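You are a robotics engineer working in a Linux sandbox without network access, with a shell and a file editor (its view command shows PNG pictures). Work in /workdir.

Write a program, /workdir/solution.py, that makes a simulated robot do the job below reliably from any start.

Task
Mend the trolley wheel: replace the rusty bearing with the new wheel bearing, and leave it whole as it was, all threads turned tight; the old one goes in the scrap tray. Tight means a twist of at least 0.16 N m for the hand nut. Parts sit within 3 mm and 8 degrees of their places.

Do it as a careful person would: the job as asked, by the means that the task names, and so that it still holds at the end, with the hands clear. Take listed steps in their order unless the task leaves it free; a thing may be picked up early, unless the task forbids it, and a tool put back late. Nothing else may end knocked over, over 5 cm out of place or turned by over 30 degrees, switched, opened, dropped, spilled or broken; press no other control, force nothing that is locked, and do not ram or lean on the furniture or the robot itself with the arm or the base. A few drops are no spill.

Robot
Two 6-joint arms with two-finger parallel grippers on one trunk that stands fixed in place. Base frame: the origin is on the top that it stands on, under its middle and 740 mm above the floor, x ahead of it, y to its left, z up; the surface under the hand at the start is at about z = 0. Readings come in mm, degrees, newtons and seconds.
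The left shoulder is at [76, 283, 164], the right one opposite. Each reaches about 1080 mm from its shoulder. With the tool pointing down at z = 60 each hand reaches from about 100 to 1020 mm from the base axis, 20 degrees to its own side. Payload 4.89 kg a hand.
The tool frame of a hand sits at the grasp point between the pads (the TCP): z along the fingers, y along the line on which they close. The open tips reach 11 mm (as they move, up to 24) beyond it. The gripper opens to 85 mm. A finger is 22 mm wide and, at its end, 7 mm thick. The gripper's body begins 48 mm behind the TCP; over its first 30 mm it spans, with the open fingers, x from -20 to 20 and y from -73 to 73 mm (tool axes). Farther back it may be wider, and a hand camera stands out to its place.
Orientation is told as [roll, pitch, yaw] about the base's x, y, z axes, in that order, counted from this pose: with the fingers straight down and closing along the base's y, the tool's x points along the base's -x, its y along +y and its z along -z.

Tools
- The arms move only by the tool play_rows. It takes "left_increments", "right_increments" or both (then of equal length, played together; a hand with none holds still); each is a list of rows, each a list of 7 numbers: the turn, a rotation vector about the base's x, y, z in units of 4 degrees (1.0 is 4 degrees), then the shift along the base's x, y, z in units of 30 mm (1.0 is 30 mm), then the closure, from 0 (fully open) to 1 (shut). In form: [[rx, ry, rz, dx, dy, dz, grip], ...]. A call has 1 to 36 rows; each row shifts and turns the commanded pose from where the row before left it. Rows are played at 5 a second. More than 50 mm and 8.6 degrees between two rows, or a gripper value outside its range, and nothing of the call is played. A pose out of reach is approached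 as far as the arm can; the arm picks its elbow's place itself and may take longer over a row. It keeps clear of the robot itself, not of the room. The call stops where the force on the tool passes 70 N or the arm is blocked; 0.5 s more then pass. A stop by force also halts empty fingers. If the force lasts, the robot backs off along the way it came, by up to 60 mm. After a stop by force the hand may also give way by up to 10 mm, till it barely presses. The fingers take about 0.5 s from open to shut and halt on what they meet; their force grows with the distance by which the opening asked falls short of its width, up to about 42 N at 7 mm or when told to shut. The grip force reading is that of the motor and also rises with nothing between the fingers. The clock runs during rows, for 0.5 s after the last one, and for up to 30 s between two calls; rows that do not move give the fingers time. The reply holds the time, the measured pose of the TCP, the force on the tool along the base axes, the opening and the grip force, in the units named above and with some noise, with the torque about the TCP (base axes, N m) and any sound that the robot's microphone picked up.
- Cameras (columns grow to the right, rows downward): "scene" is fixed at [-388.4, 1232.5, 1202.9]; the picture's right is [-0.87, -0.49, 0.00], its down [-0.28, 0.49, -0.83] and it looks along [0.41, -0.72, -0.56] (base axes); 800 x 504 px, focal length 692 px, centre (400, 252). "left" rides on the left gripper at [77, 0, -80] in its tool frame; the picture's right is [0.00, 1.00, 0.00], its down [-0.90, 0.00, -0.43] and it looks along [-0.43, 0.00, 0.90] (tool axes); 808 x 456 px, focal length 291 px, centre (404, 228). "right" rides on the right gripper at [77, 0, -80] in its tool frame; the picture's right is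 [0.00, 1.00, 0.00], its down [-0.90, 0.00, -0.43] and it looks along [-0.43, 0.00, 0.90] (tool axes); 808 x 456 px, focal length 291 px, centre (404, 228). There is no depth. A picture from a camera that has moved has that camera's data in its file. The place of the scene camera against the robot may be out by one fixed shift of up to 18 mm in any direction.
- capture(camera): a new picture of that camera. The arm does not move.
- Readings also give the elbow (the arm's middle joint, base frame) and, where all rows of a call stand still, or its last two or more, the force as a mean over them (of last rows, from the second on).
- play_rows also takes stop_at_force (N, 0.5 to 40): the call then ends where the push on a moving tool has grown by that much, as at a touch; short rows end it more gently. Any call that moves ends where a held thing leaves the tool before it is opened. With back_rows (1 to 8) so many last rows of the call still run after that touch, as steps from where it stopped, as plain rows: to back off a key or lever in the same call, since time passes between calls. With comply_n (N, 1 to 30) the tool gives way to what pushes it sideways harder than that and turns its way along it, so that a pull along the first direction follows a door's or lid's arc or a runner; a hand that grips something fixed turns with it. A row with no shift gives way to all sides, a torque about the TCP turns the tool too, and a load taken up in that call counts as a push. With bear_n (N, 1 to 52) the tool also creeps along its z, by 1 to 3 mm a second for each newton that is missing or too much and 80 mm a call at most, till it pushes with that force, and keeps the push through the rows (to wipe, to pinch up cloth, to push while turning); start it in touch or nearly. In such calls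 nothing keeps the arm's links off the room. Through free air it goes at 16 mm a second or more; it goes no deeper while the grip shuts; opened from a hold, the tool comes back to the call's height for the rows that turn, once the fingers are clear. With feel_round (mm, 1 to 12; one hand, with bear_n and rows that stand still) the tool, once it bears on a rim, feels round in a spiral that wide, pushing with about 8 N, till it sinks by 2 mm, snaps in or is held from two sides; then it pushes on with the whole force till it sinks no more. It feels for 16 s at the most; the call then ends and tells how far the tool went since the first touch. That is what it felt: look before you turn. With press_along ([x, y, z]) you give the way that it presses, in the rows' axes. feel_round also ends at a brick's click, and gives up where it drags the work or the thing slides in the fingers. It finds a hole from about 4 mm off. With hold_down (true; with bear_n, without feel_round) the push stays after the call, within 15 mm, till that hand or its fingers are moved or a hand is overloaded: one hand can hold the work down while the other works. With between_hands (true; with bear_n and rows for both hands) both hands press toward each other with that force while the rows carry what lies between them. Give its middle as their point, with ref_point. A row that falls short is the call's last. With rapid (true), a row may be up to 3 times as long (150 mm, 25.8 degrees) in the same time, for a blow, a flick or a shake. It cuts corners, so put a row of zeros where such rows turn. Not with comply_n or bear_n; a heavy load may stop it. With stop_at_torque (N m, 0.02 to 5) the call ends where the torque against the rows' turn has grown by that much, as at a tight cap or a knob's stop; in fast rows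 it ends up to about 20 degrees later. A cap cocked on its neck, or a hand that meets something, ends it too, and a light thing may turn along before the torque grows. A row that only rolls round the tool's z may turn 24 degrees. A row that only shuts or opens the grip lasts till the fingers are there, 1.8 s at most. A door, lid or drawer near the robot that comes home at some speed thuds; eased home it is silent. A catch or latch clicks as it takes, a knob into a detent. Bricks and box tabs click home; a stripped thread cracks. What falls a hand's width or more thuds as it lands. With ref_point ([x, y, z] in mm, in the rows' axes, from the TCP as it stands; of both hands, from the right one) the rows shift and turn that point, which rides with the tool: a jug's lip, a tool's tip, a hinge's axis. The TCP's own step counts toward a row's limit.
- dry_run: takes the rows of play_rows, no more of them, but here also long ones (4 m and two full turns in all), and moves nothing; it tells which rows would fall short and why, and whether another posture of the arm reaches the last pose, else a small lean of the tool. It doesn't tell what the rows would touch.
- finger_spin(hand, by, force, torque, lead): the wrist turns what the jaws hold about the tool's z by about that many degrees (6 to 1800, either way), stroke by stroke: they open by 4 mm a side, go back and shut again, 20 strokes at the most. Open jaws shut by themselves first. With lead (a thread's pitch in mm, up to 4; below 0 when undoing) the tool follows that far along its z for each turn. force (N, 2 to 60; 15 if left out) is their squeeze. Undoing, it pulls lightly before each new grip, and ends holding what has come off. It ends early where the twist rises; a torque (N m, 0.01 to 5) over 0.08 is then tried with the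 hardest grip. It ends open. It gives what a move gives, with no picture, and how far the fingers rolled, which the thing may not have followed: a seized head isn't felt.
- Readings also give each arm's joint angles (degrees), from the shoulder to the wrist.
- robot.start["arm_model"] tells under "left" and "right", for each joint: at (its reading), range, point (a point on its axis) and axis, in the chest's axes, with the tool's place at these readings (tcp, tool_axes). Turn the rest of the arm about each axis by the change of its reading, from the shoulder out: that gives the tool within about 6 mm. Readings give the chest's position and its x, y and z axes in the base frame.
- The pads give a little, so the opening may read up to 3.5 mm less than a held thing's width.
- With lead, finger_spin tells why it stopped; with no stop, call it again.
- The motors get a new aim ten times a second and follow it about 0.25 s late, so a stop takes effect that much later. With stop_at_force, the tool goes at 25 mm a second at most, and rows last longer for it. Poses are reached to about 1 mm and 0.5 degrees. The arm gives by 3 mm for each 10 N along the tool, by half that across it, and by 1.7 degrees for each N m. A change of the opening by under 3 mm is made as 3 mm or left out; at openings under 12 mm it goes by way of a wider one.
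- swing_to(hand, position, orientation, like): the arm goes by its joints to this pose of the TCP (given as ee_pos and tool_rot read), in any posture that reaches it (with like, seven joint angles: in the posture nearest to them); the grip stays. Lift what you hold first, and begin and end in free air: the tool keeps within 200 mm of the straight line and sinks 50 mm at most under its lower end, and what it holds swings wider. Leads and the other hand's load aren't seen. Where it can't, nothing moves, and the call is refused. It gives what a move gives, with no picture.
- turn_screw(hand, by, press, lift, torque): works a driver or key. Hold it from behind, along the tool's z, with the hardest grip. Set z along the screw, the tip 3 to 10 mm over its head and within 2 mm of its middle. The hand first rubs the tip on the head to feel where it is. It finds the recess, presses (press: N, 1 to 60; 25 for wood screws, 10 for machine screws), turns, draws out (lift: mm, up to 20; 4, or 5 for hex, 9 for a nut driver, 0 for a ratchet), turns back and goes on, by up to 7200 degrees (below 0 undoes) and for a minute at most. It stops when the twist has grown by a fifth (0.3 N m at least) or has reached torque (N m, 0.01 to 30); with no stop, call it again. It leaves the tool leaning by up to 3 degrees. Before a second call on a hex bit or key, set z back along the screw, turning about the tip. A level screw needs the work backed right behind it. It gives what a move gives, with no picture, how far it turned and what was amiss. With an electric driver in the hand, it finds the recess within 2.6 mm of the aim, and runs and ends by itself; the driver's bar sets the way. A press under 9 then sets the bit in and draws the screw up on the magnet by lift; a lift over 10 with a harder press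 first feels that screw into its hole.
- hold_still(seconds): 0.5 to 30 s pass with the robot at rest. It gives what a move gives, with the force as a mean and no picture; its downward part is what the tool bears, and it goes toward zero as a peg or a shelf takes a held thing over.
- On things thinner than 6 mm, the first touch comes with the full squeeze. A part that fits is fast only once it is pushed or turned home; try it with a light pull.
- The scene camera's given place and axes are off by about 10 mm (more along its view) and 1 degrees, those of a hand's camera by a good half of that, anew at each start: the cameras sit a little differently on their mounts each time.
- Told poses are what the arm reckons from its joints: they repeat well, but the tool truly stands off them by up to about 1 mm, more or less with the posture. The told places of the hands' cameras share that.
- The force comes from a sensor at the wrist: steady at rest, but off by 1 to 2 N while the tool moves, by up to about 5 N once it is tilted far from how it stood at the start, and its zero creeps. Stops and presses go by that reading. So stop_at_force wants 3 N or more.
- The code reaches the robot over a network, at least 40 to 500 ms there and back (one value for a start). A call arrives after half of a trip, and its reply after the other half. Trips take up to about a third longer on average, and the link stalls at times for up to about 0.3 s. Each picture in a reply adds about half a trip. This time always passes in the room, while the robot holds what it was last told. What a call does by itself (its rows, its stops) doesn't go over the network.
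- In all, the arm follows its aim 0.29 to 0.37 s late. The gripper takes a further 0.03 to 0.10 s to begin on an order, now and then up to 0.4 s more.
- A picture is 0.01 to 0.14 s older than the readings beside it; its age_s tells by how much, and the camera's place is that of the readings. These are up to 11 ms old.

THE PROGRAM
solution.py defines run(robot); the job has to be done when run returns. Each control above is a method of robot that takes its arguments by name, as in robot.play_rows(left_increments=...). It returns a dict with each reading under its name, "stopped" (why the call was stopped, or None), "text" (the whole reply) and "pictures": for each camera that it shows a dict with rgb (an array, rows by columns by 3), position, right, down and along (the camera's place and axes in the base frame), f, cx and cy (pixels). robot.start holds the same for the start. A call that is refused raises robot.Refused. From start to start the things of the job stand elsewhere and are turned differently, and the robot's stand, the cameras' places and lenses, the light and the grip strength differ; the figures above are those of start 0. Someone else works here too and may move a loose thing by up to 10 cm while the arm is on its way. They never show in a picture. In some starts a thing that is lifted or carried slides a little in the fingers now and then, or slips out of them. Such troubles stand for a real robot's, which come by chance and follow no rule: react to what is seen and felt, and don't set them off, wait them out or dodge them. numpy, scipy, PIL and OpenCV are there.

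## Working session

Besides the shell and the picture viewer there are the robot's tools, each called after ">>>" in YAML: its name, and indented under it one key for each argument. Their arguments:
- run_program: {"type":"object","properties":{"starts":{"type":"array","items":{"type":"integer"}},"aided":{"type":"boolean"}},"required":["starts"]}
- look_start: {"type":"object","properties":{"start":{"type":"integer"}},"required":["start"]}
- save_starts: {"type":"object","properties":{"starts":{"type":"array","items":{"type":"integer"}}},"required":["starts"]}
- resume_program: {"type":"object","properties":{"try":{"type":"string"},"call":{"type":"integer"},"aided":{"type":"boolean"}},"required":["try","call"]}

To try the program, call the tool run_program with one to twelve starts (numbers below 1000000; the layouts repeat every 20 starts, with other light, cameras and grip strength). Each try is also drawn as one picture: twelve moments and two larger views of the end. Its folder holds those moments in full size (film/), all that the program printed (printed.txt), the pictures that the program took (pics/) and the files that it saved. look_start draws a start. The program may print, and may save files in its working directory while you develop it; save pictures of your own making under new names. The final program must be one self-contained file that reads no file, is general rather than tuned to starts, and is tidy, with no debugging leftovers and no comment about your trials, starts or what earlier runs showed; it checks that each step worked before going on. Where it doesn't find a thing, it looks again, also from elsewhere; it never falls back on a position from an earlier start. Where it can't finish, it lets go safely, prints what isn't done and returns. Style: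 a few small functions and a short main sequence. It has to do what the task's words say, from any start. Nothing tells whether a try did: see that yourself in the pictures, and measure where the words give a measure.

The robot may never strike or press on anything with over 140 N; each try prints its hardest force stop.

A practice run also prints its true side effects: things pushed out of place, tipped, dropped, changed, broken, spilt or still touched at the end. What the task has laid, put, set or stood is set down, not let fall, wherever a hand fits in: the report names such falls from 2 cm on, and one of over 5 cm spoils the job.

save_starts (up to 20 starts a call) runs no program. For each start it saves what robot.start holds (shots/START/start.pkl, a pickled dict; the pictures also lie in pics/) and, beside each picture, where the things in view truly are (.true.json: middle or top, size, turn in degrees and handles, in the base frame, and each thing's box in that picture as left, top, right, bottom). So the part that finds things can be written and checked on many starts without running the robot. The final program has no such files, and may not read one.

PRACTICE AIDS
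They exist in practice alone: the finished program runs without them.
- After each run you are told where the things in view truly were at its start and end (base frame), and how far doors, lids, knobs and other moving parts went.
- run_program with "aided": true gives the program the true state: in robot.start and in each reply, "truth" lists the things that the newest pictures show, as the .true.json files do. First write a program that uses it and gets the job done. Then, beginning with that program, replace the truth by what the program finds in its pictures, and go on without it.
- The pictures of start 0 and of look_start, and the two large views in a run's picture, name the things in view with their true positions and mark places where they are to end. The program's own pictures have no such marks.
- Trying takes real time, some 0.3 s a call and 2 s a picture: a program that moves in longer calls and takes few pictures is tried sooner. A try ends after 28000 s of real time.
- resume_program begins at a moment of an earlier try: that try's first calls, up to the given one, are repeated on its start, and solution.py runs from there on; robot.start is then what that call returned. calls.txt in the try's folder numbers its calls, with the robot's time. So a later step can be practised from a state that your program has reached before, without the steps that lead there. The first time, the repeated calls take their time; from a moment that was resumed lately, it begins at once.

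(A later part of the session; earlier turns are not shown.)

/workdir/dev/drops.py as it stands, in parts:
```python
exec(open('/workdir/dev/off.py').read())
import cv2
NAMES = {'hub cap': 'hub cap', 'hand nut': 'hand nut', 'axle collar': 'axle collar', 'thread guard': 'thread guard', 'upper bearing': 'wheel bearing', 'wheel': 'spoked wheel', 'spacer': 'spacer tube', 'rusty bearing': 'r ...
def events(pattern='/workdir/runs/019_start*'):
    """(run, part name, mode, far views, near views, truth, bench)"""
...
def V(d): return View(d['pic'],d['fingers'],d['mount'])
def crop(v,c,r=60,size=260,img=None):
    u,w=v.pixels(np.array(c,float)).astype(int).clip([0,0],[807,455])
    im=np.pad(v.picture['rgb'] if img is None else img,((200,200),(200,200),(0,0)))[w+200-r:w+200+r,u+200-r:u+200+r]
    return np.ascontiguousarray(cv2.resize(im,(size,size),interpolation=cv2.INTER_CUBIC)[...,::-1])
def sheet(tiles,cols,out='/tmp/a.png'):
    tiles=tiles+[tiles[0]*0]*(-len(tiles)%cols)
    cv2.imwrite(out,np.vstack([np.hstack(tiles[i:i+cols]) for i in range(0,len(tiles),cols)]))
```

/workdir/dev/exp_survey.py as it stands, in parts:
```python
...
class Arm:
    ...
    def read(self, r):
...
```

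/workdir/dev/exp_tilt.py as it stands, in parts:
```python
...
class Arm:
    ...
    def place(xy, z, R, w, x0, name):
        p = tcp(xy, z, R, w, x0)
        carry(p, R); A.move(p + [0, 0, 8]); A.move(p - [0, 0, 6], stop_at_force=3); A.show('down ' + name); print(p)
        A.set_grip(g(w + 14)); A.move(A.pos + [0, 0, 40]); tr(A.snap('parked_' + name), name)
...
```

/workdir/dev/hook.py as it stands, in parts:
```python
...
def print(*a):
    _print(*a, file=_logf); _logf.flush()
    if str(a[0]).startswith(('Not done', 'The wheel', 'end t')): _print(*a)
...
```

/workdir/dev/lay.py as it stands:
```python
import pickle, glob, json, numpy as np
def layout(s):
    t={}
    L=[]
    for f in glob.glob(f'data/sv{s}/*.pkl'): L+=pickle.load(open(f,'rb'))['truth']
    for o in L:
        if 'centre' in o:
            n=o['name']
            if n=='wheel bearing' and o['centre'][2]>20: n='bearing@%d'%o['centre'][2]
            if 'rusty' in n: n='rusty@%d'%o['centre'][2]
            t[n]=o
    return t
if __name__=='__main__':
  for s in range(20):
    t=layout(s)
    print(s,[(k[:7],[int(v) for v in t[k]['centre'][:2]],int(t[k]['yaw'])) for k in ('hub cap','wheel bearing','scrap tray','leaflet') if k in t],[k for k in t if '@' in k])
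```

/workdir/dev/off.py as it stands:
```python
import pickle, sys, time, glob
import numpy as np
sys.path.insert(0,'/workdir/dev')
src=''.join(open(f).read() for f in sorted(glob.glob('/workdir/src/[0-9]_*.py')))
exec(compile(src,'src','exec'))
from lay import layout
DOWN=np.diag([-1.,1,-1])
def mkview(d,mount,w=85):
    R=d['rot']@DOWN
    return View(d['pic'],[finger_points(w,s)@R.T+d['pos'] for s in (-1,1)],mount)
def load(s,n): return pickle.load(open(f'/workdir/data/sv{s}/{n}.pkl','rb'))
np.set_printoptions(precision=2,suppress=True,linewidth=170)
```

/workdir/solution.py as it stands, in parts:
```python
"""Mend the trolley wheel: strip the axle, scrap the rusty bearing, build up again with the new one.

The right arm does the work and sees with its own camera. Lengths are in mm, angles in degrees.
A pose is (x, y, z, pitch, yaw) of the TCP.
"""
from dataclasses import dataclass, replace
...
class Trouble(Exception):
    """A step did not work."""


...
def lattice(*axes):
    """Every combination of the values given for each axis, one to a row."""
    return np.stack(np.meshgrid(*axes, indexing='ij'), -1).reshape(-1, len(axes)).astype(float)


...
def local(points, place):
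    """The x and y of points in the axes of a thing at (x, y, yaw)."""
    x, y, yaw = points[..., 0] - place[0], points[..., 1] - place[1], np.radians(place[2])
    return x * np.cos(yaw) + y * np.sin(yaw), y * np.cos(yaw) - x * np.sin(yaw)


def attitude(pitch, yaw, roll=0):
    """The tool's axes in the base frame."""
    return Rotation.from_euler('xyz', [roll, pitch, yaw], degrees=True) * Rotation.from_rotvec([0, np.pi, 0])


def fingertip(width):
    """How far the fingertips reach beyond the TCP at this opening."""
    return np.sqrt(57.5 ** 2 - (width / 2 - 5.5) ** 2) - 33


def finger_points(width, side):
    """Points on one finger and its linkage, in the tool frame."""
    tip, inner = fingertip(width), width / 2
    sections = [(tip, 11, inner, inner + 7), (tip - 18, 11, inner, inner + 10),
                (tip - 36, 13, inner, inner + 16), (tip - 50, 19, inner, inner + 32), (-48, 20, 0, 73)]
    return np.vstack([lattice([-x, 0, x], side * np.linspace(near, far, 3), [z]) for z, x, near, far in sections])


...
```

View /tmp/a.png

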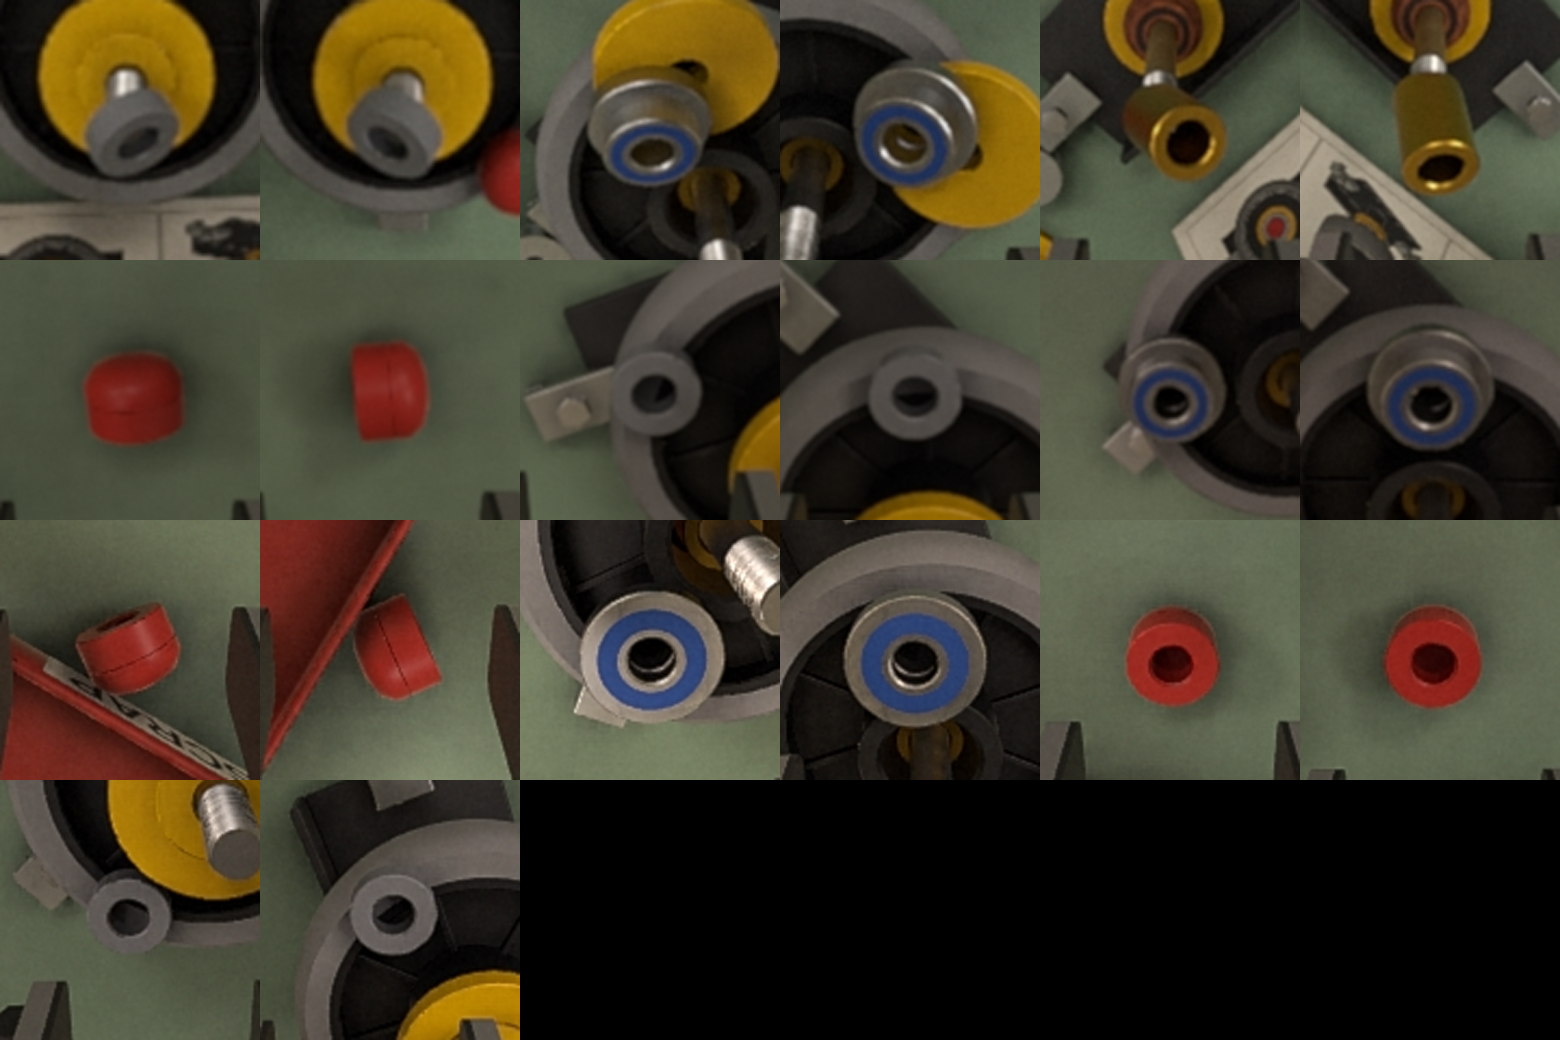

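```bash
cd /workdir; cat > src/1_head.py <<'E'
"""Mend the trolley wheel: strip the axle, scrap the rusty bearing, build up again with the new one.

The right arm does the work and sees with its own camera. Lengths are in mm, angles in degrees.
A pose is (x, y, z, pitch, yaw): of the TCP for the hand, of the middle for a part.
"""
from dataclasses import dataclass

import cv2
import numpy as np
from scipy.optimize import least_squares
from scipy.spatial.transform import Rotation

AXLE_TOP = 157
THREAD_PITCH = 1.75
THREAD_LENGTH = 11  # how far the nut travels from the thread's start to its seat
TRAY_SIZE = (130, 100, 30)
TRAY_FLOOR = 4
LEAFLET_SIZE = (193, 420, 265)
LEAFLET_SLOPE = 2.0
LEAN = -33  # the pitch at which the palm passes beside the axle
STROKE = 166  # the wrist joint turns the nut from this far on one side to as far on the other
TIGHT = 0.24  # N m, well above the least twist that counts
UP = np.array([0, 0, 1.0, 0, 0])


class Trouble(Exception):
    """A step did not work."""


# Geometry

def spin(section, count=24, phase=0.0):
    """The (radius, height) vectors of a section, each turned to so many angles round the z axis."""
    radius, height = np.reshape(section, (-1, 2)).T[..., None]
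    angle = 2 * np.pi * (np.arange(count) + phase) / count
    return np.stack([radius * np.cos(angle), radius * np.sin(angle), height + 0 * angle], -1).reshape(-1, 3)


def lattice(*axes):
    """Every combination of the values given for each axis, one to a row."""
    return np.stack(np.meshgrid(*axes, indexing='ij'), -1).reshape(-1, len(axes)).astype(float)


def around(centre, reach, step):
    offsets = np.arange(-reach, reach + step / 2, step)
    return lattice(offsets, offsets) + centre[:2]


def apart(a, b):
    """The distance between places as seen from above."""
    return np.linalg.norm(np.asarray(a)[..., :2] - np.asarray(b)[..., :2], axis=-1)


def unit(vectors):
    return vectors / np.maximum(np.linalg.norm(vectors, axis=-1, keepdims=True), 1e-9)


def placed(points, places):
    """The points of a level model at each place (x, y) or (x, y, yaw)."""
    yaw = np.radians(places[:, 2:3]) if places.shape[1] > 2 else np.zeros((len(places), 1))
    x, y, z = points.T
    return np.stack([places[:, :1] + x * np.cos(yaw) - y * np.sin(yaw),
                     places[:, 1:2] + x * np.sin(yaw) + y * np.cos(yaw), z + 0 * yaw], -1)


def local(points, place):
    """The x and y of points in the axes of a thing at (x, y, yaw)."""
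    x, y, yaw = points[..., 0] - place[0], points[..., 1] - place[1], np.radians(place[2])
    return x * np.cos(yaw) + y * np.sin(yaw), y * np.cos(yaw) - x * np.sin(yaw)


def tilted(poses):
    """A part's axes in the base frame."""
    return Rotation.from_euler('yz', poses[..., 3:], degrees=True)


def attitude(pitch, yaw, roll=0):
    """The tool's axes in the base frame."""
    return Rotation.from_euler('xyz', [roll, pitch, yaw], degrees=True) * Rotation.from_rotvec([0, np.pi, 0])


def fingertip(width):
    """How far the fingertips reach beyond the TCP at this opening."""
    return np.sqrt(57.5 ** 2 - (width / 2 - 5.5) ** 2) - 33


def finger_points(width, side):
    """Points on one finger and its linkage, in the tool frame."""
    tip, inner = fingertip(width), width / 2
    sections = [(tip, 11, inner, inner + 7), (tip - 18, 11, inner, inner + 10),
                (tip - 36, 13, inner, inner + 16), (tip - 50, 19, inner, inner + 32), (-48, 20, 0, 73)]
    return np.vstack([lattice([-x, 0, x], side * np.linspace(near, far, 3), [z]) for z, x, near, far in sections])


# The parts

@dataclass
class Grip:
    """How the hand holds a part: its pitch against the part's, and the part's middle in the tool frame."""
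    part: 'Part'
    width: float
    pitch: float
    offset: np.ndarray

    def hand_at(self, pose):
        pitch = pose[3] + self.pitch
        return np.r_[pose[:3] - attitude(pitch, pose[4]).apply(self.offset), pitch, pose[4]]

    def part_at(self, pose):
        return np.r_[pose[:3] + attitude(*pose[3:]).apply(self.offset), pose[3] - self.pitch, pose[4]]


class Part:
    """A round part, the way up that it goes on the axle.

    profile: (radius, height, colour from there on) from the bore on top round to the bore underneath.
    seat: the height of its underside on the axle. rests: the pitches at which it can lie still.
    width, hold, pitch, ahead: the grip that takes it along the axle; the fingertips are hold above
    its underside, with its axis ahead of their middle.
    """

    def __init__(self, name, profile, seat, rests, width, hold, pitch=0, ahead=0):
        self.name, self.rests = name, rests
        self.radius, self.height = np.max([corner[:2] for corner in profile], 0)
        self.section = np.array([corner[:2] for corner in profile]) - [0, self.height / 2]
        self.seat = seat + self.height / 2
        self.reversible = 180 not in rests
        rise = attitude(pitch, 0).inv().apply([0, 0, self.height / 2 - hold])
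        self.grip = Grip(self, width, pitch, rise + [ahead, 0, fingertip(width)])
        self.model([corner[2] for corner in profile[:-1]])

    def model(self, colours):
        """Sample the faces, and the lines between them with the normals on their two sides."""
        runs = np.diff(self.section, axis=0)
        normals = unit(runs[:, ::-1] * [-1, 1])
        counts = np.ceil(np.linalg.norm(runs, axis=1) / 6).astype(int)
        band = np.repeat(np.arange(len(runs)), counts)
        middles = self.section[band] + runs[band] * np.concatenate([(np.arange(n) + 0.5) / n for n in counts])[:, None]
        self.faces, self.normals = spin(middles, 12), spin(normals[band], 12)
        self.colours = np.repeat(np.array(colours)[band], 12)
        before, after = np.r_[0, :len(runs)], np.r_[:len(runs), len(runs) - 1]
        convex = (runs[before] * normals[after]).sum(1) >= 0
        before, after = before[convex], after[convex]
        crease = ((normals[before] * normals[after]).sum(1) < 0.5) | (before == after)
        crease |= np.array(colours)[before] != np.array(colours)[after]
        self.lines = np.vstack([spin(self.section[convex]), spin(middles)])
        self.tangents = np.vstack([spin([(1, 0)] * len(before), phase=6), spin(runs[band])])
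        self.sides = [np.vstack([spin(normals[side]), spin(normals[band], phase=phase)])
                      for side, phase in ((before, -0.5), (after, 0.5))]
        self.creases = np.repeat(np.r_[crease, np.zeros(len(band), bool)], 24)

    def depth(self, pitch):
        """How far the part reaches below its middle at this pitch."""
        return (self.section @ [abs(np.sin(np.radians(pitch))), -np.cos(np.radians(pitch))]).max()

    def lean(self, pitch):
        """By how much this pitch is off the part's right way up."""
        off = abs((pitch + 180) % 360 - 180)
        return min(off, 180 - off) if self.reversible else off


def washer(bore, radius, height, colour, side):
    return [(bore, height, colour), (radius, height, side), (radius, 0, colour), (bore, 0, '')]


def bearing(metal, side, seal):
    return [(6.3, 19, metal), (8.5, 19, seal), (12, 19, metal), (14.4, 19, side), (14.4, 8, metal), (19, 8, side),
            (19, 0, metal), (14, 0, seal), (9, 0, metal), (6.3, 0, '')]


def upended(profile):
    top = max(height for _, height, _ in profile)
    return [(radius, top - height, profile[i - 1][2]) for i, (radius, height, _) in enumerate(profile)][::-1]


TYRE = [(14.7, 54, 'dark'), (22, 54, 'dark'), (22, 42, 'dark'), (49.7, 42, 'grey'), (57, 41, 'grey'),
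        (61.5, 35, 'grey'), (62.5, 27, 'grey')]
DOME = [(0.1, 20.4, 'red'), (6, 20, 'red'), (10.5, 18, 'red'), (13, 15.3, 'red'), (13.8, 12.5, 'red'),
        (13.8, 0, 'red'), (6.2, 0, '')]
DISC = [(6.7, 11, 'yellow'), (15.5, 11, 'yellow'), (15.5, 6, 'yellow'), (28, 6, 'yellow'), (28, 0, 'yellow'),
        (6.7, 0, '')]
CAP = Part('hub cap', DOME, 145.5, (0, 90, 180), 28, 3)
NUT = Part('hand nut', washer(6.4, 19.7, 15, 'grey', 'shiny'), 128, (0, 90), 39.5, 2.5)
COLLAR = Part('axle collar', washer(6.7, 13, 9, 'grey', 'grey'), 118, (0, 90), 26, 2)
GUARD = Part('thread guard', DISC, 107, (0, 180), 56, 1.5)
TOP_BEARING = Part('upper bearing', upended(bearing('grey', 'shiny', 'blue')), 88, (0, 75, 180), 38, 13)
WHEEL = Part('wheel', TYRE[:-1] + [(r, 54 - z, c) for r, z, c in upended(TYRE)][:0] + upended(TYRE), 45, (0,), 44, 46.5)
SPACER = Part('spacer', washer(6.7, 11, 32, 'yellow', 'yellow'), 56, (0, 90), 22, 16, LEAN, 4)
NEW_BEARING = Part('new bearing', bearing('grey', 'shiny', 'blue'), 37, (0, 105, 180), 29, 12, LEAN, 7)
OLD_BEARING = Part('rusty bearing', bearing('rust', 'rust', 'dull'), 37, (0, 105, 180), 29, 12, LEAN, 7)
E
python3 - <<'E'
import re
s=open('/workdir/src/1_head.py').read()
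s=s.replace("TYRE[:-1] + [(r, 54 - z, c) for r, z, c in upended(TYRE)][:0] + upended(TYRE)","TYRE[:-1] + upended(TYRE)")
open('/workdir/src/1_head.py','w').write(s)
E
python3 - <<'E'
exec(open('/workdir/src/1_head.py').read())
print(upended(TYRE)); print(upended(bearing('grey','shiny','blue')))
for p in (CAP,NUT,COLLAR,GUARD,TOP_BEARING,WHEEL,SPACER,NEW_BEARING): print(p.name,p.radius,p.height,len(p.faces),len(p.lines),p.creases.sum(),[round(p.depth(t),1) for t in p.rests],p.grip.offset.round(1))
E
python3 - <<'E'
exec(open('/workdir/dev/drops.py').read().replace("exec(open('/workdir/dev/off.py').read())","exec(open('/workdir/dev/off.py').read().replace('/workdir/src/','/workdir/dev/src_v1/'))"))
tiles=[]
for run,name,mode,far,near,o,b in events():
    if o and name=='rusty bearing':
        print(run[-2:],name,mode,o['centre']-np.r_[b['axle'],0],o['tilt'],len(far),len(near))
        for d in (near[:2] if near else far[:2]): tiles.append(crop(V(d),o['centre'],45 if near else 30))
for s in (3,5):
  for f in sorted(glob.glob(f'/workdir/runs/018_start{s}/v*.pkl')):
    d=pickle.load(open(f,'rb'))
    if d['tag'] and d['tag'].startswith('scrap'): last=d
  o=[o for o in last['truth'] if o['name']=='rusty bearing'][0]; tiles.append(crop(V(last),o['centre'],45))
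sheet(tiles,5)
E
```

```text
[(62.5, 27, 'grey'), (61.5, 19, 'grey'), (57, 13, 'grey'), (49.7, 12, 'dark'), (22, 12, 'dark'), (22, 0, 'dark'), (14.7, 0, 'grey')]
[(6.3, 19, 'grey'), (9, 19, 'blue'), (14, 19, 'grey'), (19, 19, 'shiny'), (19, 11, 'grey'), (14.4, 11, 'shiny'), (14.4, 0, 'grey'), (12, 0, 'blue'), (8.5, 0, 'grey'), (6.3, 0, '')]
hub cap 13.8 20.4 108 360 48 [np.float64(10.2), np.float64(13.8), np.float64(10.2)] [-0.   0.  16.7]
hand nut 19.7 15.0 108 312 96 [np.float64(7.5), np.float64(19.7)] [-0.   0.  17.7]
axle collar 13.0 9.0 72 240 96 [np.float64(4.5), np.float64(13.0)] [-0.   0.  21.5]
thread guard 28.0 11.0 132 384 120 [np.float64(5.5), np.float64(5.5)] [-0.   0.  15.9]
upper bearing 19.0 19.0 132 480 216 [np.float64(9.5), np.float64(18.0), np.float64(9.5)] [ 0.   0.  26.4]
wheel 62.5 54.0 360 984 144 [np.float64(27.0)] [ 0.   0.  41.6]
spacer 11.0 32.0 96 288 96 [np.float64(16.0), np.float64(11.0)] [ 4.   0.  24.2]
new bearing 19.0 19.0 132 480 216 [np.float64(9.5), np.float64(18.0), np.float64(9.5)] [ 8.4  0.  25.9]
15 rusty bearing axle [ 0.45  0.11 47.  ] 0 2 0
15 rusty bearing tilt [ 166.45 -425.89   10.  ] 180 2 3
16 rusty bearing axle [-0.01 -0.53 47.  ] 0 2 0
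16 rusty bearing tilt [  26.99 -158.53   10.  ] 180 2 3
```

View /tmp/a.png

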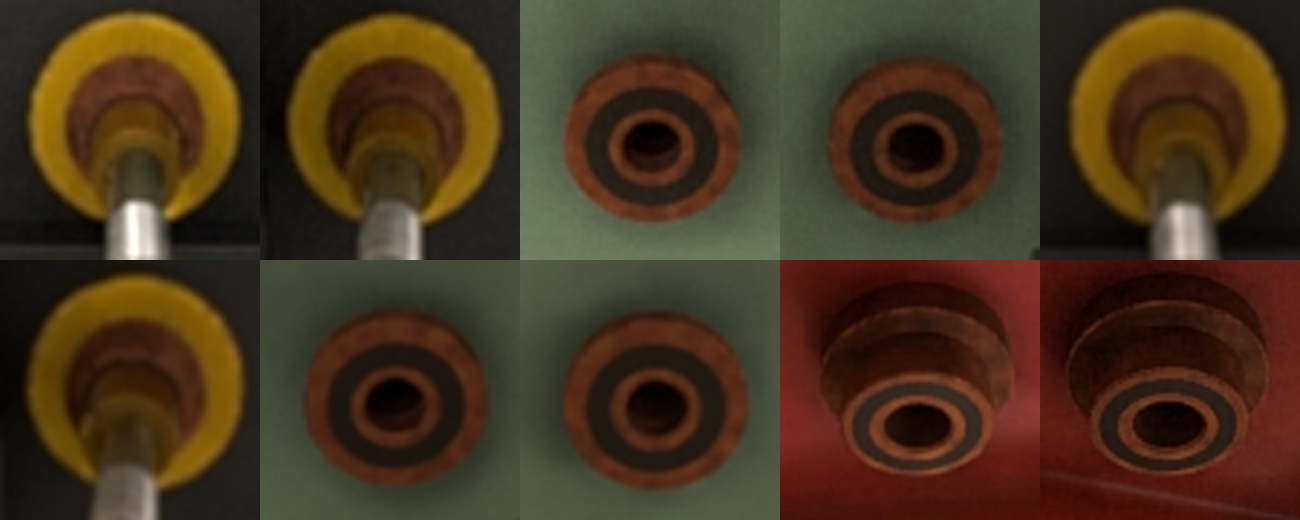

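```bash
cd /workdir; sed -i "s/'shiny'/'plain'/g; s/'dull'/'plain'/" src/1_head.py; cat > src/2_vision.py <<'E'


# Seeing

class View:
    """One picture of the hand's camera. mount is the camera's shift and turn on its holder."""

    def __init__(self, picture, fingers, mount):
        self.picture, self.mount = picture, mount
        rgb = cv2.GaussianBlur(picture['rgb'].astype(np.float32), (0, 0), 0.8)
        r, g, b = np.moveaxis(rgb, -1, 0)
        log_r, log_g, log_b = np.log([r + 8, g + 8, b + 8])
        green, warm, light = log_g - 0.6 * log_r - 0.4 * log_b, log_r - log_b, rgb.mean(-1)
        sample = (green > 0.08) & (abs(warm - 0.13) < 0.25) & (light > 45)
        tint, level = (np.median(warm[sample]), np.median(light[sample])) if sample.any() else (0.13, 100)
        masks = {'table': (green > 0.075) & (abs(warm - tint) < 0.17) & (light > 0.3 * level),
                 'red': log_r - log_g > 0.62,
                 'yellow': (log_g - log_b > 0.55) & (log_r - log_g < 0.45),
                 'rust': (log_r - log_g > 0.2) & (log_g - log_b > 0.2),
                 'blue': warm - tint < -0.2,
                 'dark': light < 0.45 * level}
        masks['thing'] = ~masks['table']
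        masks['not red'] = ~masks['red']
        masks['plain'] = ~masks['red'] & ~masks['yellow']
        masks['grey'] = masks['thing'] & ~masks['dark'] & (abs(warm - tint) < 0.3)
        self.strength = {'red': r - np.maximum(g, b), 'yellow': np.minimum(r, g) - b, 'dark': level - light}
        self.layers = {**masks, 'tone': np.log(rgb + 0.3 * level)}
        self.hidden = self.cover(fingers[0]) | self.cover(fingers[1])
        self.hidden[[0, -1]] = self.hidden[:, [0, -1]] = True

    def camera(self):
        """Its place and its axes."""
        axes = np.array([self.picture[name] for name in ('right', 'down', 'along')]).T
        turn = Rotation.from_rotvec(self.mount[3:], degrees=True).as_matrix()
        return self.picture['position'] + axes @ self.mount[:3], axes @ turn

    def pixels(self, points):
        eye, axes = self.camera()
        ray = (points - eye) @ axes
        return ray[..., :2] / np.maximum(ray[..., 2:], 1) * self.picture['f'] + [self.picture['cx'], self.picture['cy']]

    def cover(self, points):
        """The mask of the convex hull of points."""
        mask = np.zeros(self.picture['rgb'].shape[:2], np.uint8)
        cv2.fillConvexPoly(mask, cv2.convexHull(self.pixels(points).round().astype(np.int32)), 1)
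        return mask > 0

    def read(self, layer, points):
        """The layer's value at each point: 1 or 0 for a colour, and NaN where the point is out of sight."""
        u, v = np.moveaxis(self.pixels(points).round().astype(int), -1, 0)
        where = v.clip(0, self.hidden.shape[0] - 1), u.clip(0, self.hidden.shape[1] - 1)
        values = self.layers[layer][where].astype(np.float32)
        values[self.hidden[where]] = np.nan
        return values


def best_place(views, probes, places):
    """The place that best shows the colours which the (points, colour) probes call for, and how well it does."""
    score = np.ones(len(places))
    for points, name in probes:
        seen = np.hstack([view.read(name, placed(points, places)) for view in views])
        score *= np.nansum(seen, 1) / np.maximum(np.isfinite(seen).sum(1), 0.7 * len(points))
    near = np.linalg.norm(places - places[score.argmax()], axis=1) < 10
    return places[near & (score >= 0.95 * score.max())].mean(0), score.max()


def tally(which, values, count):
    """For each of count poses the sum of its values, how many of them were in sight, and how many there are."""
    return np.array([np.bincount(which, weights, count) for weights in (np.nan_to_num(values), values >= 0, None)])


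def colour_match(view, part, poses):
    turns = tilted(poses)
    eyes = turns.inv().apply(view.camera()[0] - poses[:, :3])
    facing = unit(eyes) @ part.normals.T > 0.3
    sums = 0
    for name in set(part.colours):
        which, face = np.nonzero(facing & (part.colours == name))
        points = poses[which, :3] + np.einsum('nij,nj->ni', turns.as_matrix()[which], part.faces[face])
        sums = sums + tally(which, view.read(name, points), len(poses)) * (0.2 if name == 'plain' else 1)
    return sums


def line_match(view, part, poses, blur):
    turns = tilted(poses)
    eyes = turns.inv().apply(view.camera()[0] - poses[:, :3])
    one, other = (eyes @ normals.T > (normals * part.lines).sum(1) for normals in part.sides)
    which, line = np.nonzero((one != other) | one & part.creases)
    sight = eyes[which] - part.lines[line]
    across = unit(np.cross(part.tangents[line], sight)) * np.linalg.norm(sight, axis=1)[:, None] / view.picture['f']
    tones = [view.read('tone', poses[which, :3] + np.einsum('nij,nj->ni', turns.as_matrix()[which], points))
             for points in (part.lines[line] - blur * across, part.lines[line] + blur * across)]
    step = ((tones[0] - tones[1]) ** 2).sum(1) ** 0.75
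    return tally(which, step / (step + 0.1), len(poses))


def share(tallies):
    """The mean of what was in sight; less where most of it was not."""
    total, seen, _ = sum(tallies)
    return total / np.maximum(seen, 0.7 * np.max([each[2] for each in tallies], 0) + 1e-6)


def match(views, part, poses, blur):
    """From 0 to 1, how well the views show the part's colours and lines in each pose, give or take blur pixels."""
    score = share([colour_match(view, part, poses) for view in views])
    likely = np.argsort(-score)[:6000]
    score[likely] *= share([line_match(view, part, poses[likely], blur) for view in views])
    score[np.setdiff1d(np.arange(len(poses)), likely)] = 0
    return score


def refine(views, part, poses, spread):
    """The pose that matches best in the neighbourhood of some guesses, and how well it does."""
    dice = np.random.default_rng(0)
    for scale, blur in ((1, 3), (0.7, 2.5), (0.5, 2), (0.35, 1.6), (0.25, 1.3), (0.15, 1.2), (0.08, 1.2)):
        trials = poses[:, None] + dice.normal(size=(len(poses), 100, 5)) * spread * scale
        trials[:, 0] = poses
        score = match(views, part, trials.reshape(-1, 5), blur).reshape(len(poses), -1)
        poses = trials[np.arange(len(poses)), score.argmax(1)]
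    return poses[score.max(1).argmax()], score.max()


def resting(part, floors):
    """Every pose in which the part can lie at each of the (x, y, z) floors."""
    ways = [(0, 0, part.depth(pitch), pitch, yaw) for pitch in part.rests
            for yaw in (range(0, 180 if part.reversible else 360, 30) if pitch % 180 else [0])]
    return (np.pad(floors, ((0, 0), (0, 2)))[:, None] + ways).reshape(-1, 5)


def guesses(views, part, poses, count=24):
    """Those of the poses that match best, leaving out near repeats."""
    score = np.concatenate([match(views, part, batch, 3) for batch in np.array_split(poses, len(poses) // 50000 + 1)])
    best = []
    while len(best) < count and score.max() >= 0:
        best.append(poses[score.argmax()])
        score[np.linalg.norm((poses - best[-1]) * [1, 1, 1, 1, 0.15], axis=1) < 10] = -1
    return np.array(best)


def find_axle(views):
    probes = [(spin((9, 160)), 'red'), (spin((25, 113)), 'yellow'), (spin((44, 82)), 'dark'), (spin((55, 86)), 'grey')]
    places = lattice(np.arange(100, 520, 3), np.arange(-300, 300, 3))
    return max((best_place([view], probes, places) for view in views), key=lambda found: found[1])


def find_bracket(views, axle):
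    """The (x, y, yaw) of the bracket under the axle, from its two clamps."""
    probes = [(lattice([-6, 6], [-84, -76, 76, 84], [20]), 'thing'), (lattice([-30, 30], [-85, 85], [10]), 'table')]
    return best_place(views, probes, lattice(axle[:1], axle[1:], np.arange(-90, 90, 3)))[0]


def find_tray(views, places):
    """The tray's (x, y, yaw) among rough places, and how well it fits."""
    def rim(grow):
        x, y, z = TRAY_SIZE[0] / 2 + grow, TRAY_SIZE[1] / 2 + grow, TRAY_SIZE[2]
        along = np.linspace(-0.85, 0.85, 6)
        return np.vstack([lattice(along * x, [-y, y], [z]), lattice([-x, x], along * y, [z])])

    xy, _ = best_place(views, [(spin((42, 30)), 'red'), (spin((92, 15)), 'not red')], places)
    places = lattice(*(value + np.arange(-24, 25, 3) for value in xy), np.arange(0, 180, 4))
    return best_place(views, [(rim(-5), 'red'), (rim(-15), 'red'), (rim(8), 'not red')], places)


def find_leaflet(views, axle):
    """The (x, y, yaw) of the middle of the leaflet's front edge, and how well it fits."""
    half, across = LEAFLET_SIZE[1] / 2, np.linspace(-200, 200, 14)
    rise = lattice([10, 30, 50], [-1, 1], [0])
    rise[:, 2] = rise[:, 0] * LEAFLET_SLOPE
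    probes = [(lattice([4], across, [4 * LEAFLET_SLOPE]), 'thing'), (lattice([-7], across, [0]), 'table'),
              (rise * [1, half - 10, 1], 'thing'), (lattice([-7, 5], [-half - 14, half + 14], [0]), 'table')]
    places = lattice(axle[0] + np.arange(60, 260, 5), axle[1] + np.arange(-240, 241, 10), np.arange(-18, 19, 2))
    return best_place(views, probes, places)


def reach_of_blob(view, name, points, directions):
    """How far the patch of colour that lies over the points reaches in each direction of the picture."""
    over, strength = view.cover(points), view.strength[name]
    if not over.any():
        raise Trouble('the wheel is out of sight')
    labels = cv2.connectedComponents((strength > np.percentile(strength[over], 75) / 2).astype(np.uint8))[1]
    label = np.bincount(labels[over], minlength=2)[1:].argmax() + 1
    return (np.argwhere(labels == label)[:, ::-1] @ directions.T).max(0, initial=-1e4) + 0.3


def calibrate(views, mount, axle):
    """Fit the camera's mount, in place, to the outlines of rim, guard and cap. Gives the axle and the misfit."""
    dome = [(13.8 * np.cos(t), 158.5 + 8.2 * np.sin(t)) for t in np.radians([0, 20, 40, 60, 80])]
    solids = {'dark': spin((49.7, 86.8), 36), 'yellow': spin([(28.4, 107.8), (28.4, 113.3)], 36),
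              'red': spin([(13.8, 145.9)] + dome, 36)}
    outlines = []
    for view in views:
        foot, top = view.pixels(np.array([[*axle, 88], [*axle, 166]]))
        for name, points in solids.items():
            directions = spin((1, 0), 18)[:, :2]
            if name != 'red':
                directions = directions[directions @ (top - foot) < 0.1 * np.linalg.norm(top - foot)]
            outlines.append((view, points, directions, reach_of_blob(view, name, points + [*axle, 0], directions)))

    def misfit(x):
        mount[:] = x[:6]
        return np.concatenate([(view.pixels(points + [*x[6:], 0]) @ directions.T).max(0) - reach
                               for view, points, directions, reach in outlines] + [x[:3] / 5, x[3:6] * 2])

    x = np.r_[mount, axle]
    for loss in ('soft_l1', 'cauchy'):
        x = least_squares(misfit, x, loss=loss, f_scale=0.7).x
    return x[6:], np.median(abs(misfit(x)))
E
cat > dev/off.py <<'E'
import pickle, sys, time, glob
import numpy as np
sys.path.insert(0,'/workdir/dev')
src=''.join(open(f).read() for f in sorted(glob.glob('/workdir/src/[12]_*.py')))
exec(compile(src,'src','exec'))
from lay import layout
PARTS={p.name:p for p in (CAP,NUT,COLLAR,GUARD,TOP_BEARING,WHEEL,SPACER,NEW_BEARING,OLD_BEARING)}
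np.set_printoptions(precision=1,suppress=True,linewidth=170)
E
cat > dev/t_hover.py <<'E'
exec(open('/workdir/dev/drops.py').read())
from multiprocessing import Pool
def job(f):
    d=pickle.load(open(f,'rb'))
    if not d['tag'] or not d['tag'].startswith('fetch') or not d['truth']: return
    p=PARTS[d['tag'][6:-1]]
    c=[o for o in d['truth'] if o['name']==NAMES[p.name] and np.linalg.norm(o['centre'][:2]-d['pose'][:2])<30 and o['centre'][2]<p.height/2+2 and o['tilt']%180==0]
    if not c or d['width']<p.grip.width+8 or d['pose'][2]>200: return
    v=V(d); t=np.r_[c[0]['centre'][:2],p.height/2,0,0]; t0=time.time()
    P=np.c_[around(t+[1,1,0,0,0],120,3),np.tile([p.height/2,0,0],(81*81,1))]
    g=guesses([v],p,P,6); q,s=refine([v],p,g,[3,3,0,0,0]); dt=time.time()-t0
    g=guesses([v],p,P[apart(P,t)>p.radius+12],6); q2,s2=refine([v],p,g,[3,3,0,0,0])
    near=min(d['truth'],key=lambda o:apart(o['centre'],q2))
    return p.name,(q-t)[:2],s,s2,near['name'] if apart(near['centre'],q2)<25 else '-',dt
if __name__=='__main__':
    R=[r for r in Pool().map(job,sorted(glob.glob('/workdir/runs/018_*/v*.pkl')),20) if r]
    for n in PARTS:
        r=[x for x in R if x[0]==n]
        if not r: continue
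        e=np.array([x[1] for x in r])
        print('%-14s n %2d err mean %s max %.1f score min %.2f med %.2f | false max %.2f %s, unexplained %.2f | %.2fs'%(n,len(r),e.mean(0),np.linalg.norm(e,axis=1).max(),min(x[2] for x in r),np.median([x[2] for x in r]),*max((x[3],x[4]) for x in r),max([x[3] for x in r if x[4]=='-'],default=0),np.mean([x[5] for x in r])))
E
nproc; OMP_NUM_THREADS=1 OPENBLAS_NUM_THREADS=1 python3 dev/t_hover.py
```

```text
2multiprocessing.pool.RemoteTraceback: 
"""
Traceback (most recent call last):
  File "/workdir/dev/t_hover.py", line 13, in job
    near=min(d['truth'],key=lambda o:apart(o['centre'],q2))
  File "/workdir/dev/t_hover.py", line 13, in <lambda>
    near=min(d['truth'],key=lambda o:apart(o['centre'],q2))
                                           ~^^^^^^^^^^
KeyError: 'centre'
"""

The above exception was the direct cause of the following exception:

Traceback (most recent call last):
  File "/workdir/dev/t_hover.py", line 16, in <module>
    R=[r for r in Pool().map(job,sorted(glob.glob('/workdir/runs/018_*/v*.pkl')),20) if r]
                  ~~~~~~~~~~^^^^^^^^^^^^^^^^^^^^^^^^^^^^^^^^^^^^^^^^^^^^^^^^^^^^^^^^
KeyError: 'centre'
```

```bash
cd /workdir; sed -i "s/near=min(d\['truth'\],/near=min([o for o in d['truth'] if 'centre' in o],/" dev/t_hover.py; time OMP_NUM_THREADS=1 OPENBLAS_NUM_THREADS=1 python3 dev/t_hover.py 2>&1 | tail -20
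```

```text
hub cap        n  7 err mean [-0.2 -0.3] max 1.1 score min 0.68 med 0.70 | false max 0.42 hub cap, unexplained 0.24 | 0.18s
hand nut       n  7 err mean [-0.2  0.1] max 1.4 score min 0.71 med 0.72 | false max 0.43 -, unexplained 0.43 | 0.28s
axle collar    n  7 err mean [-0.   0.1] max 1.7 score min 0.59 med 0.62 | false max 0.55 -, unexplained 0.55 | 0.27s
thread guard   n  7 err mean [-0.2  0.2] max 1.3 score min 0.69 med 0.72 | false max 0.19 thread guard, unexplained 0.00 | 0.37s
upper bearing  n  8 err mean [-0.2 -0.1] max 1.1 score min 0.67 med 0.72 | false max 0.29 hand nut, unexplained 0.23 | 0.51s
wheel          n  7 err mean [-0.1  0.1] max 1.3 score min 0.56 med 0.58 | false max 0.20 -, unexplained 0.20 | 0.65s
spacer         n 11 err mean [ 0.3 -0.4] max 1.3 score min 0.67 med 0.74 | false max 0.59 spacer tube, unexplained 0.00 | 0.28s
new bearing    n 10 err mean [-0.  -0.3] max 1.2 score min 0.57 med 0.66 | false max 0.44 wheel bearing, unexplained 0.33 | 0.56s
real	0m25.972s
user	0m46.851s
sys	0m3.321s
```

```bash
cd /workdir; cat >> dev/drops.py <<'E'
def overlay(v,p,q,r=60,size=260,c=None):
    c=q[:3] if c is None else c
    u,w=v.pixels(np.array(c,float)).astype(int).clip([0,0],[807,455]); im=crop(v,c,r,size)
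    eye=tilted(q).inv().apply(v.camera()[0]-q[:3])
    a,b=(n@eye>(n*p.lines).sum(1) for n in p.sides)
    for x,y in (v.pixels(tilted(q).apply(p.lines[(a!=b)|a&p.creases])+q[:3])-[u-r,w-r]+0.5)*size/2/r: cv2.circle(im,(int(x),int(y)),1,(255,255,0),-1)
    return im
E
cat > dev/t_drop.py <<'E'
exec(open('/workdir/dev/drops.py').read())
from multiprocessing import Pool
ORDER=[CAP,NUT,COLLAR,GUARD,TOP_BEARING,WHEEL,SPACER,OLD_BEARING]
def job(e):
    run,name,mode,far,near,o,b=e; p=PARTS[name]
    if not far or o is None: return
    t0=time.time(); c=np.array(o['centre']); fv=[V(d) for d in far]
    xy=around(c+[11,17,0],150,3); r=apart(xy,b['axle']); wheel=ORDER.index(p)<5
    al,ac=local(xy,b['bracket']); onb=(abs(al)<42)&(abs(ac)<62)
    fl=np.c_[xy,np.where((r<62)&wheel,87,np.where(onb,26,0))]
    dep,acr=local(xy,b['leaflet']); fl=fl[(r>p.radius+6)&~((dep>0)&(abs(acr)<210))]
    P=np.vstack([resting(p,fl),lattice(b['axle'][:1],b['axle'][1:],np.arange(p.seat,165+p.height/2,3),[0],[0]),lattice(b['axle'][:1],b['axle'][1:],[148+p.height/2],[30],np.arange(0,360,45))])
    g=guesses(fv,p,P); q,s=refine(fv,p,g,[2,2,2,5,10]); t1=time.time()
    g2=guesses(fv,p,P[np.linalg.norm(P[:,:3]-c,axis=1)>p.radius+12],8); qf,sf=refine(fv,p,g2,[2,2,2,5,10])
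    line='%s %-13s true %s t%3d | far %s t%4.0f %.2f (%.1fs) false %.2f at %s'%(run[-2:],name,(c-[*b['axle'],0]).round(),o['tilt'],(q[:3]-c).round(),q[3],s,t1-t0,sf,(qf[:3]-[*b['axle'],0]).round())
    tiles=[overlay(fv[0],p,q,30,195),overlay(fv[0],p,qf,30,195)]
    if near:
        nv=[V(d) for d in near]; t1=time.time()
        fl=np.c_[around(q,8,2),np.full(81,q[2]-p.depth(q[3]))]
        g=guesses(nv,p,np.vstack([resting(p,fl),q]),12); q,s=refine(nv,p,g,[2,2,2,6,10])
        line+=' | near %s t%4.0f %.2f (%.1fs)'%(q[:3]-c,q[3],s,time.time()-t1)
        tiles.append(overlay(nv[0],p,q,45,195))
    else: tiles.append(tiles[0]*0)
    return line,tiles
if __name__=='__main__':
    E=list(events()); seen=set(); keep=[]
    for e in E:
        if e[5] is None: continue
        if apart(e[5]['centre'],e[6]['axle'])<2:
            if (e[1] in seen): continue
            seen.add(e[1])
        keep.append(e)
    R=[r for r in Pool().map(job,keep,1) if r]
    for l,_ in R: print(l)
    pickle.dump(R,open('/tmp/R.pkl','wb'))
E
time OMP_NUM_THREADS=1 OPENBLAS_NUM_THREADS=1 python3 dev/t_drop.py 2>&1 | sed -E 's/ +/ /g; s/\.([] ])/\1/g' | tail -50
```

```text
14 hub cap true [ -0 -1 157] t 0 | far [1 1 2] t -5 0.74 (2.8s) false 0.48 at [ -25 -141 15]
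14 hand nut true [ -0 -1 146] t 0 | far [-36 -39 -44] t 87 0.66 (1.9s) false 0.64 at [ 30 -66 16]
15 hand nut true [ 13 -124 8] t 0 | far [-49 107 101] t 92 0.79 (1.8s) false 0.71 at [-56 26 24] | near [-44.3 88.8 98.9] t 87 0.16 (0.7s)
15 axle collar true [ 2 2 155] t 39 | far [-45 -33 -55] t 85 0.69 (1.5s) false 0.70 at [-39 -36 101]
15 thread guard true [ 0 0 113] t 0 | far [-1 1 7] t 5 0.52 (1.7s) false 0.37 at [ -1 -0 148]
15 upper bearing true [ 0 0 98] t180 | far [15 27 5] t 67 0.72 (4.0s) false 0.70 at [50 57 41]
15 upper bearing true [-38 8 106] t 18 | far [128 -41 -87] t 64 0.78 (4.7s) false 0.78 at [ 92 -35 16] | near [137.9 -52.2 -87 ] t 71 0.53 (1.3s)
15 wheel true [ 1 0 72] t 0 | far [-0 -0 2] t 0 0.52 (2.6s) false 0.18 at [ -2 -4 144]
15 wheel true [ 137 -228 27] t 0 | far [-0 1 -3] t 0 0.62 (3.0s) false 0.17 at [ 29 -58 33] | near [-0.5 0.2 -0.5] t 0 0.54 (0.6s)
15 spacer true [ 2 4 164] t 21 | far [-0 4 -2] t 5 0.60 (2.0s) false 0.49 at [ 3 2 138] | near [-1.2 1.7 -2.2] t 14 0.63 (0.7s)
15 rusty bearing true [ 0 0 47] t 0 | far [ -9 -16 -3] t 93 0.72 (4.6s) false 0.58 at [-19 -2 44]
15 rusty bearing true [ 166 -426 10] t180 | far [-1 1 -1] t 183 0.74 (4.8s) false 0.31 at [ 182 -422 14] | near [ 0.2 0.3 -0.9] t 177 0.72 (1.2s)
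16 hub cap true [ -96 -116 14] t 90 | far [-1 -0 -3] t 94 0.74 (2.6s) false 0.20 at [ -85 -124 12] | near [-0.6 0.1 0.7] t 88 0.70 (0.6s)
16 hand nut true [-198 58 8] t 0 | far [-88 -15 9] t 99 0.50 (1.8s) false 0.66 at [-51 -29 106] | near [-95.5 -21.6 14.2] t 104 0.27 (0.6s)
16 axle collar true [ -0 -1 123] t 0 | far [ 167 -123 -109] t 96 0.73 (1.6s) false 0.72 at [ 166 -124 18]
16 axle collar true [-33 -41 92] t180 | far [ 99 36 -72] t 83 0.75 (1.8s) false 0.72 at [-20 55 42] | near [ 92.6 22.8 -73.4] t 102 0.19 (0.6s)
16 thread guard true [-155 98 6] t 0 | far [-0 1 -1] t 174 0.78 (1.7s) false 0.12 at [-181 76 6] | near [-0.2 0.9 -2.3] t 180 0.71 (0.6s)
16 upper bearing true [-115 -4 10] t 0 | far [113 35 89] t 56 0.72 (4.7s) false 0.70 at [29 87 18] | near [98.9 28.3 83.1] t -15 0.08 (1.3s)
16 wheel true [ 7 211 27] t 0 | far [ 0 1 -2] t -3 0.64 (2.9s) false 0.09 at [-1 -0 67] | near [-0.3 0.9 -1 ] t -1 0.58 (0.6s)
16 spacer true [-0 -1 72] t 0 | far [-147 107 -66] t 80 0.71 (2.0s) false 0.69 at [-144 92 11]
16 rusty bearing true [ 27 -159 10] t180 | far [ 99 -135 8] t 100 0.72 (4.4s) false 0.73 at [ 108 -285 18] | near [ 87 -132.8 4.8] t 100 0.70 (1.2s)
17 hub cap true [ -40 -173 10] t 0 | far [-1 -1 1] t -13 0.81 (2.8s) false 0.62 at [ 97 -99 19] | near [-0.6 -0.9 -0.1] t -7 0.74 (0.5s)
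18 hub cap true [ -48 -167 10] t 0 | far [-1 1 1] t -8 0.80 (2.7s) false 0.64 at [ 105 -240 16] | near [-0.9 0.4 -0 ] t -12 0.70 (0.5s)
18 hand nut true [-170 -75 8] t 0 | far [130 122 16] t 105 0.67 (1.8s) false 0.68 at [-34 23 111] | near [137.2 135.7 13.6] t 77 0.33 (0.6s)
18 axle collar true [-91 122 5] t 0 | far [ 108 -139 99] t 88 0.86 (1.6s) false 0.82 at [ 17 -16 104] | near [ 99.9 -146.9 90.6] t 0 0.00 (0.6s)
18 thread guard true [ -6 -234 6] t 0 | far [-0 1 -2] t 179 0.79 (1.6s) false 0.16 at [ -35 -247 2] | near [-0.7 0.5 -1.8] t 178 0.68 (0.6s)
18 upper bearing true [-31 -33 96] t 0 | far [ 43 101 -73] t 80 0.78 (4.8s) false 0.79 at [17 59 48] | near [ 34.5 96.9 -78.5] t 71 0.41 (1.2s)
19 hub cap true [-110 -343 14] t 90 | far [ 34 -23 4] t 91 0.74 (2.9s) false 0.76 at [ -75 -371 13] | near [ 35.3 -19.5 3.3] t 93 0.57 (0.3s)
19 hand nut true [-154 -97 8] t 0 | far [159 166 8] t 87 0.72 (1.9s) false 0.72 at [-29 24 105] | near [165.5 160.3 -5.2] t 32 0.41 (0.6s)
19 axle collar true [-149 -206 5] t180 | far [-126 99 7] t 66 0.80 (1.6s) false 0.83 at [-263 -109 16] | near [-135.4 107.5 10.9] t 72 0.34 (0.6s)
19 thread guard true [ 31 -266 6] t 0 | far [ 0 0 -2] t 182 0.79 (1.6s) false 0.16 at [ 1 -272 5] | near [ 0.2 0.1 -0.9] t 0 0.73 (0.6s)
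19 upper bearing true [ -7 -35 97] t178 | far [ 60 107 -80] t 83 0.85 (4.3s) false 0.81 at [41 55 42] | near [ 53.3 96.1 -78 ] t 67 0.57 (1.1s)
20 hub cap true [ -38 -166 10] t180 | far [ 0 0 -0] t 176 0.83 (2.8s) false 0.62 at [ -32 -257 16] | near [ 0.2 0.3 -0.4] t 177 0.77 (0.5s)
20 hand nut true [-174 -176 8] t 0 | far [123 173 106] t 92 0.68 (1.8s) false 0.70 at [-49 -1 114] | near [115.4 162.5 82.5] t 30 0.03 (0.6s)
20 axle collar true [ 13 -48 92] t 0 | far [-1 -1 -1] t 0 0.81 (1.4s) false 0.73 at [58 55 13] | near [-0.6 -0.4 -1 ] t 1 0.73 (0.6s)
real	1m31.157s
user	2m43.956s
sys	0m12.953s
```

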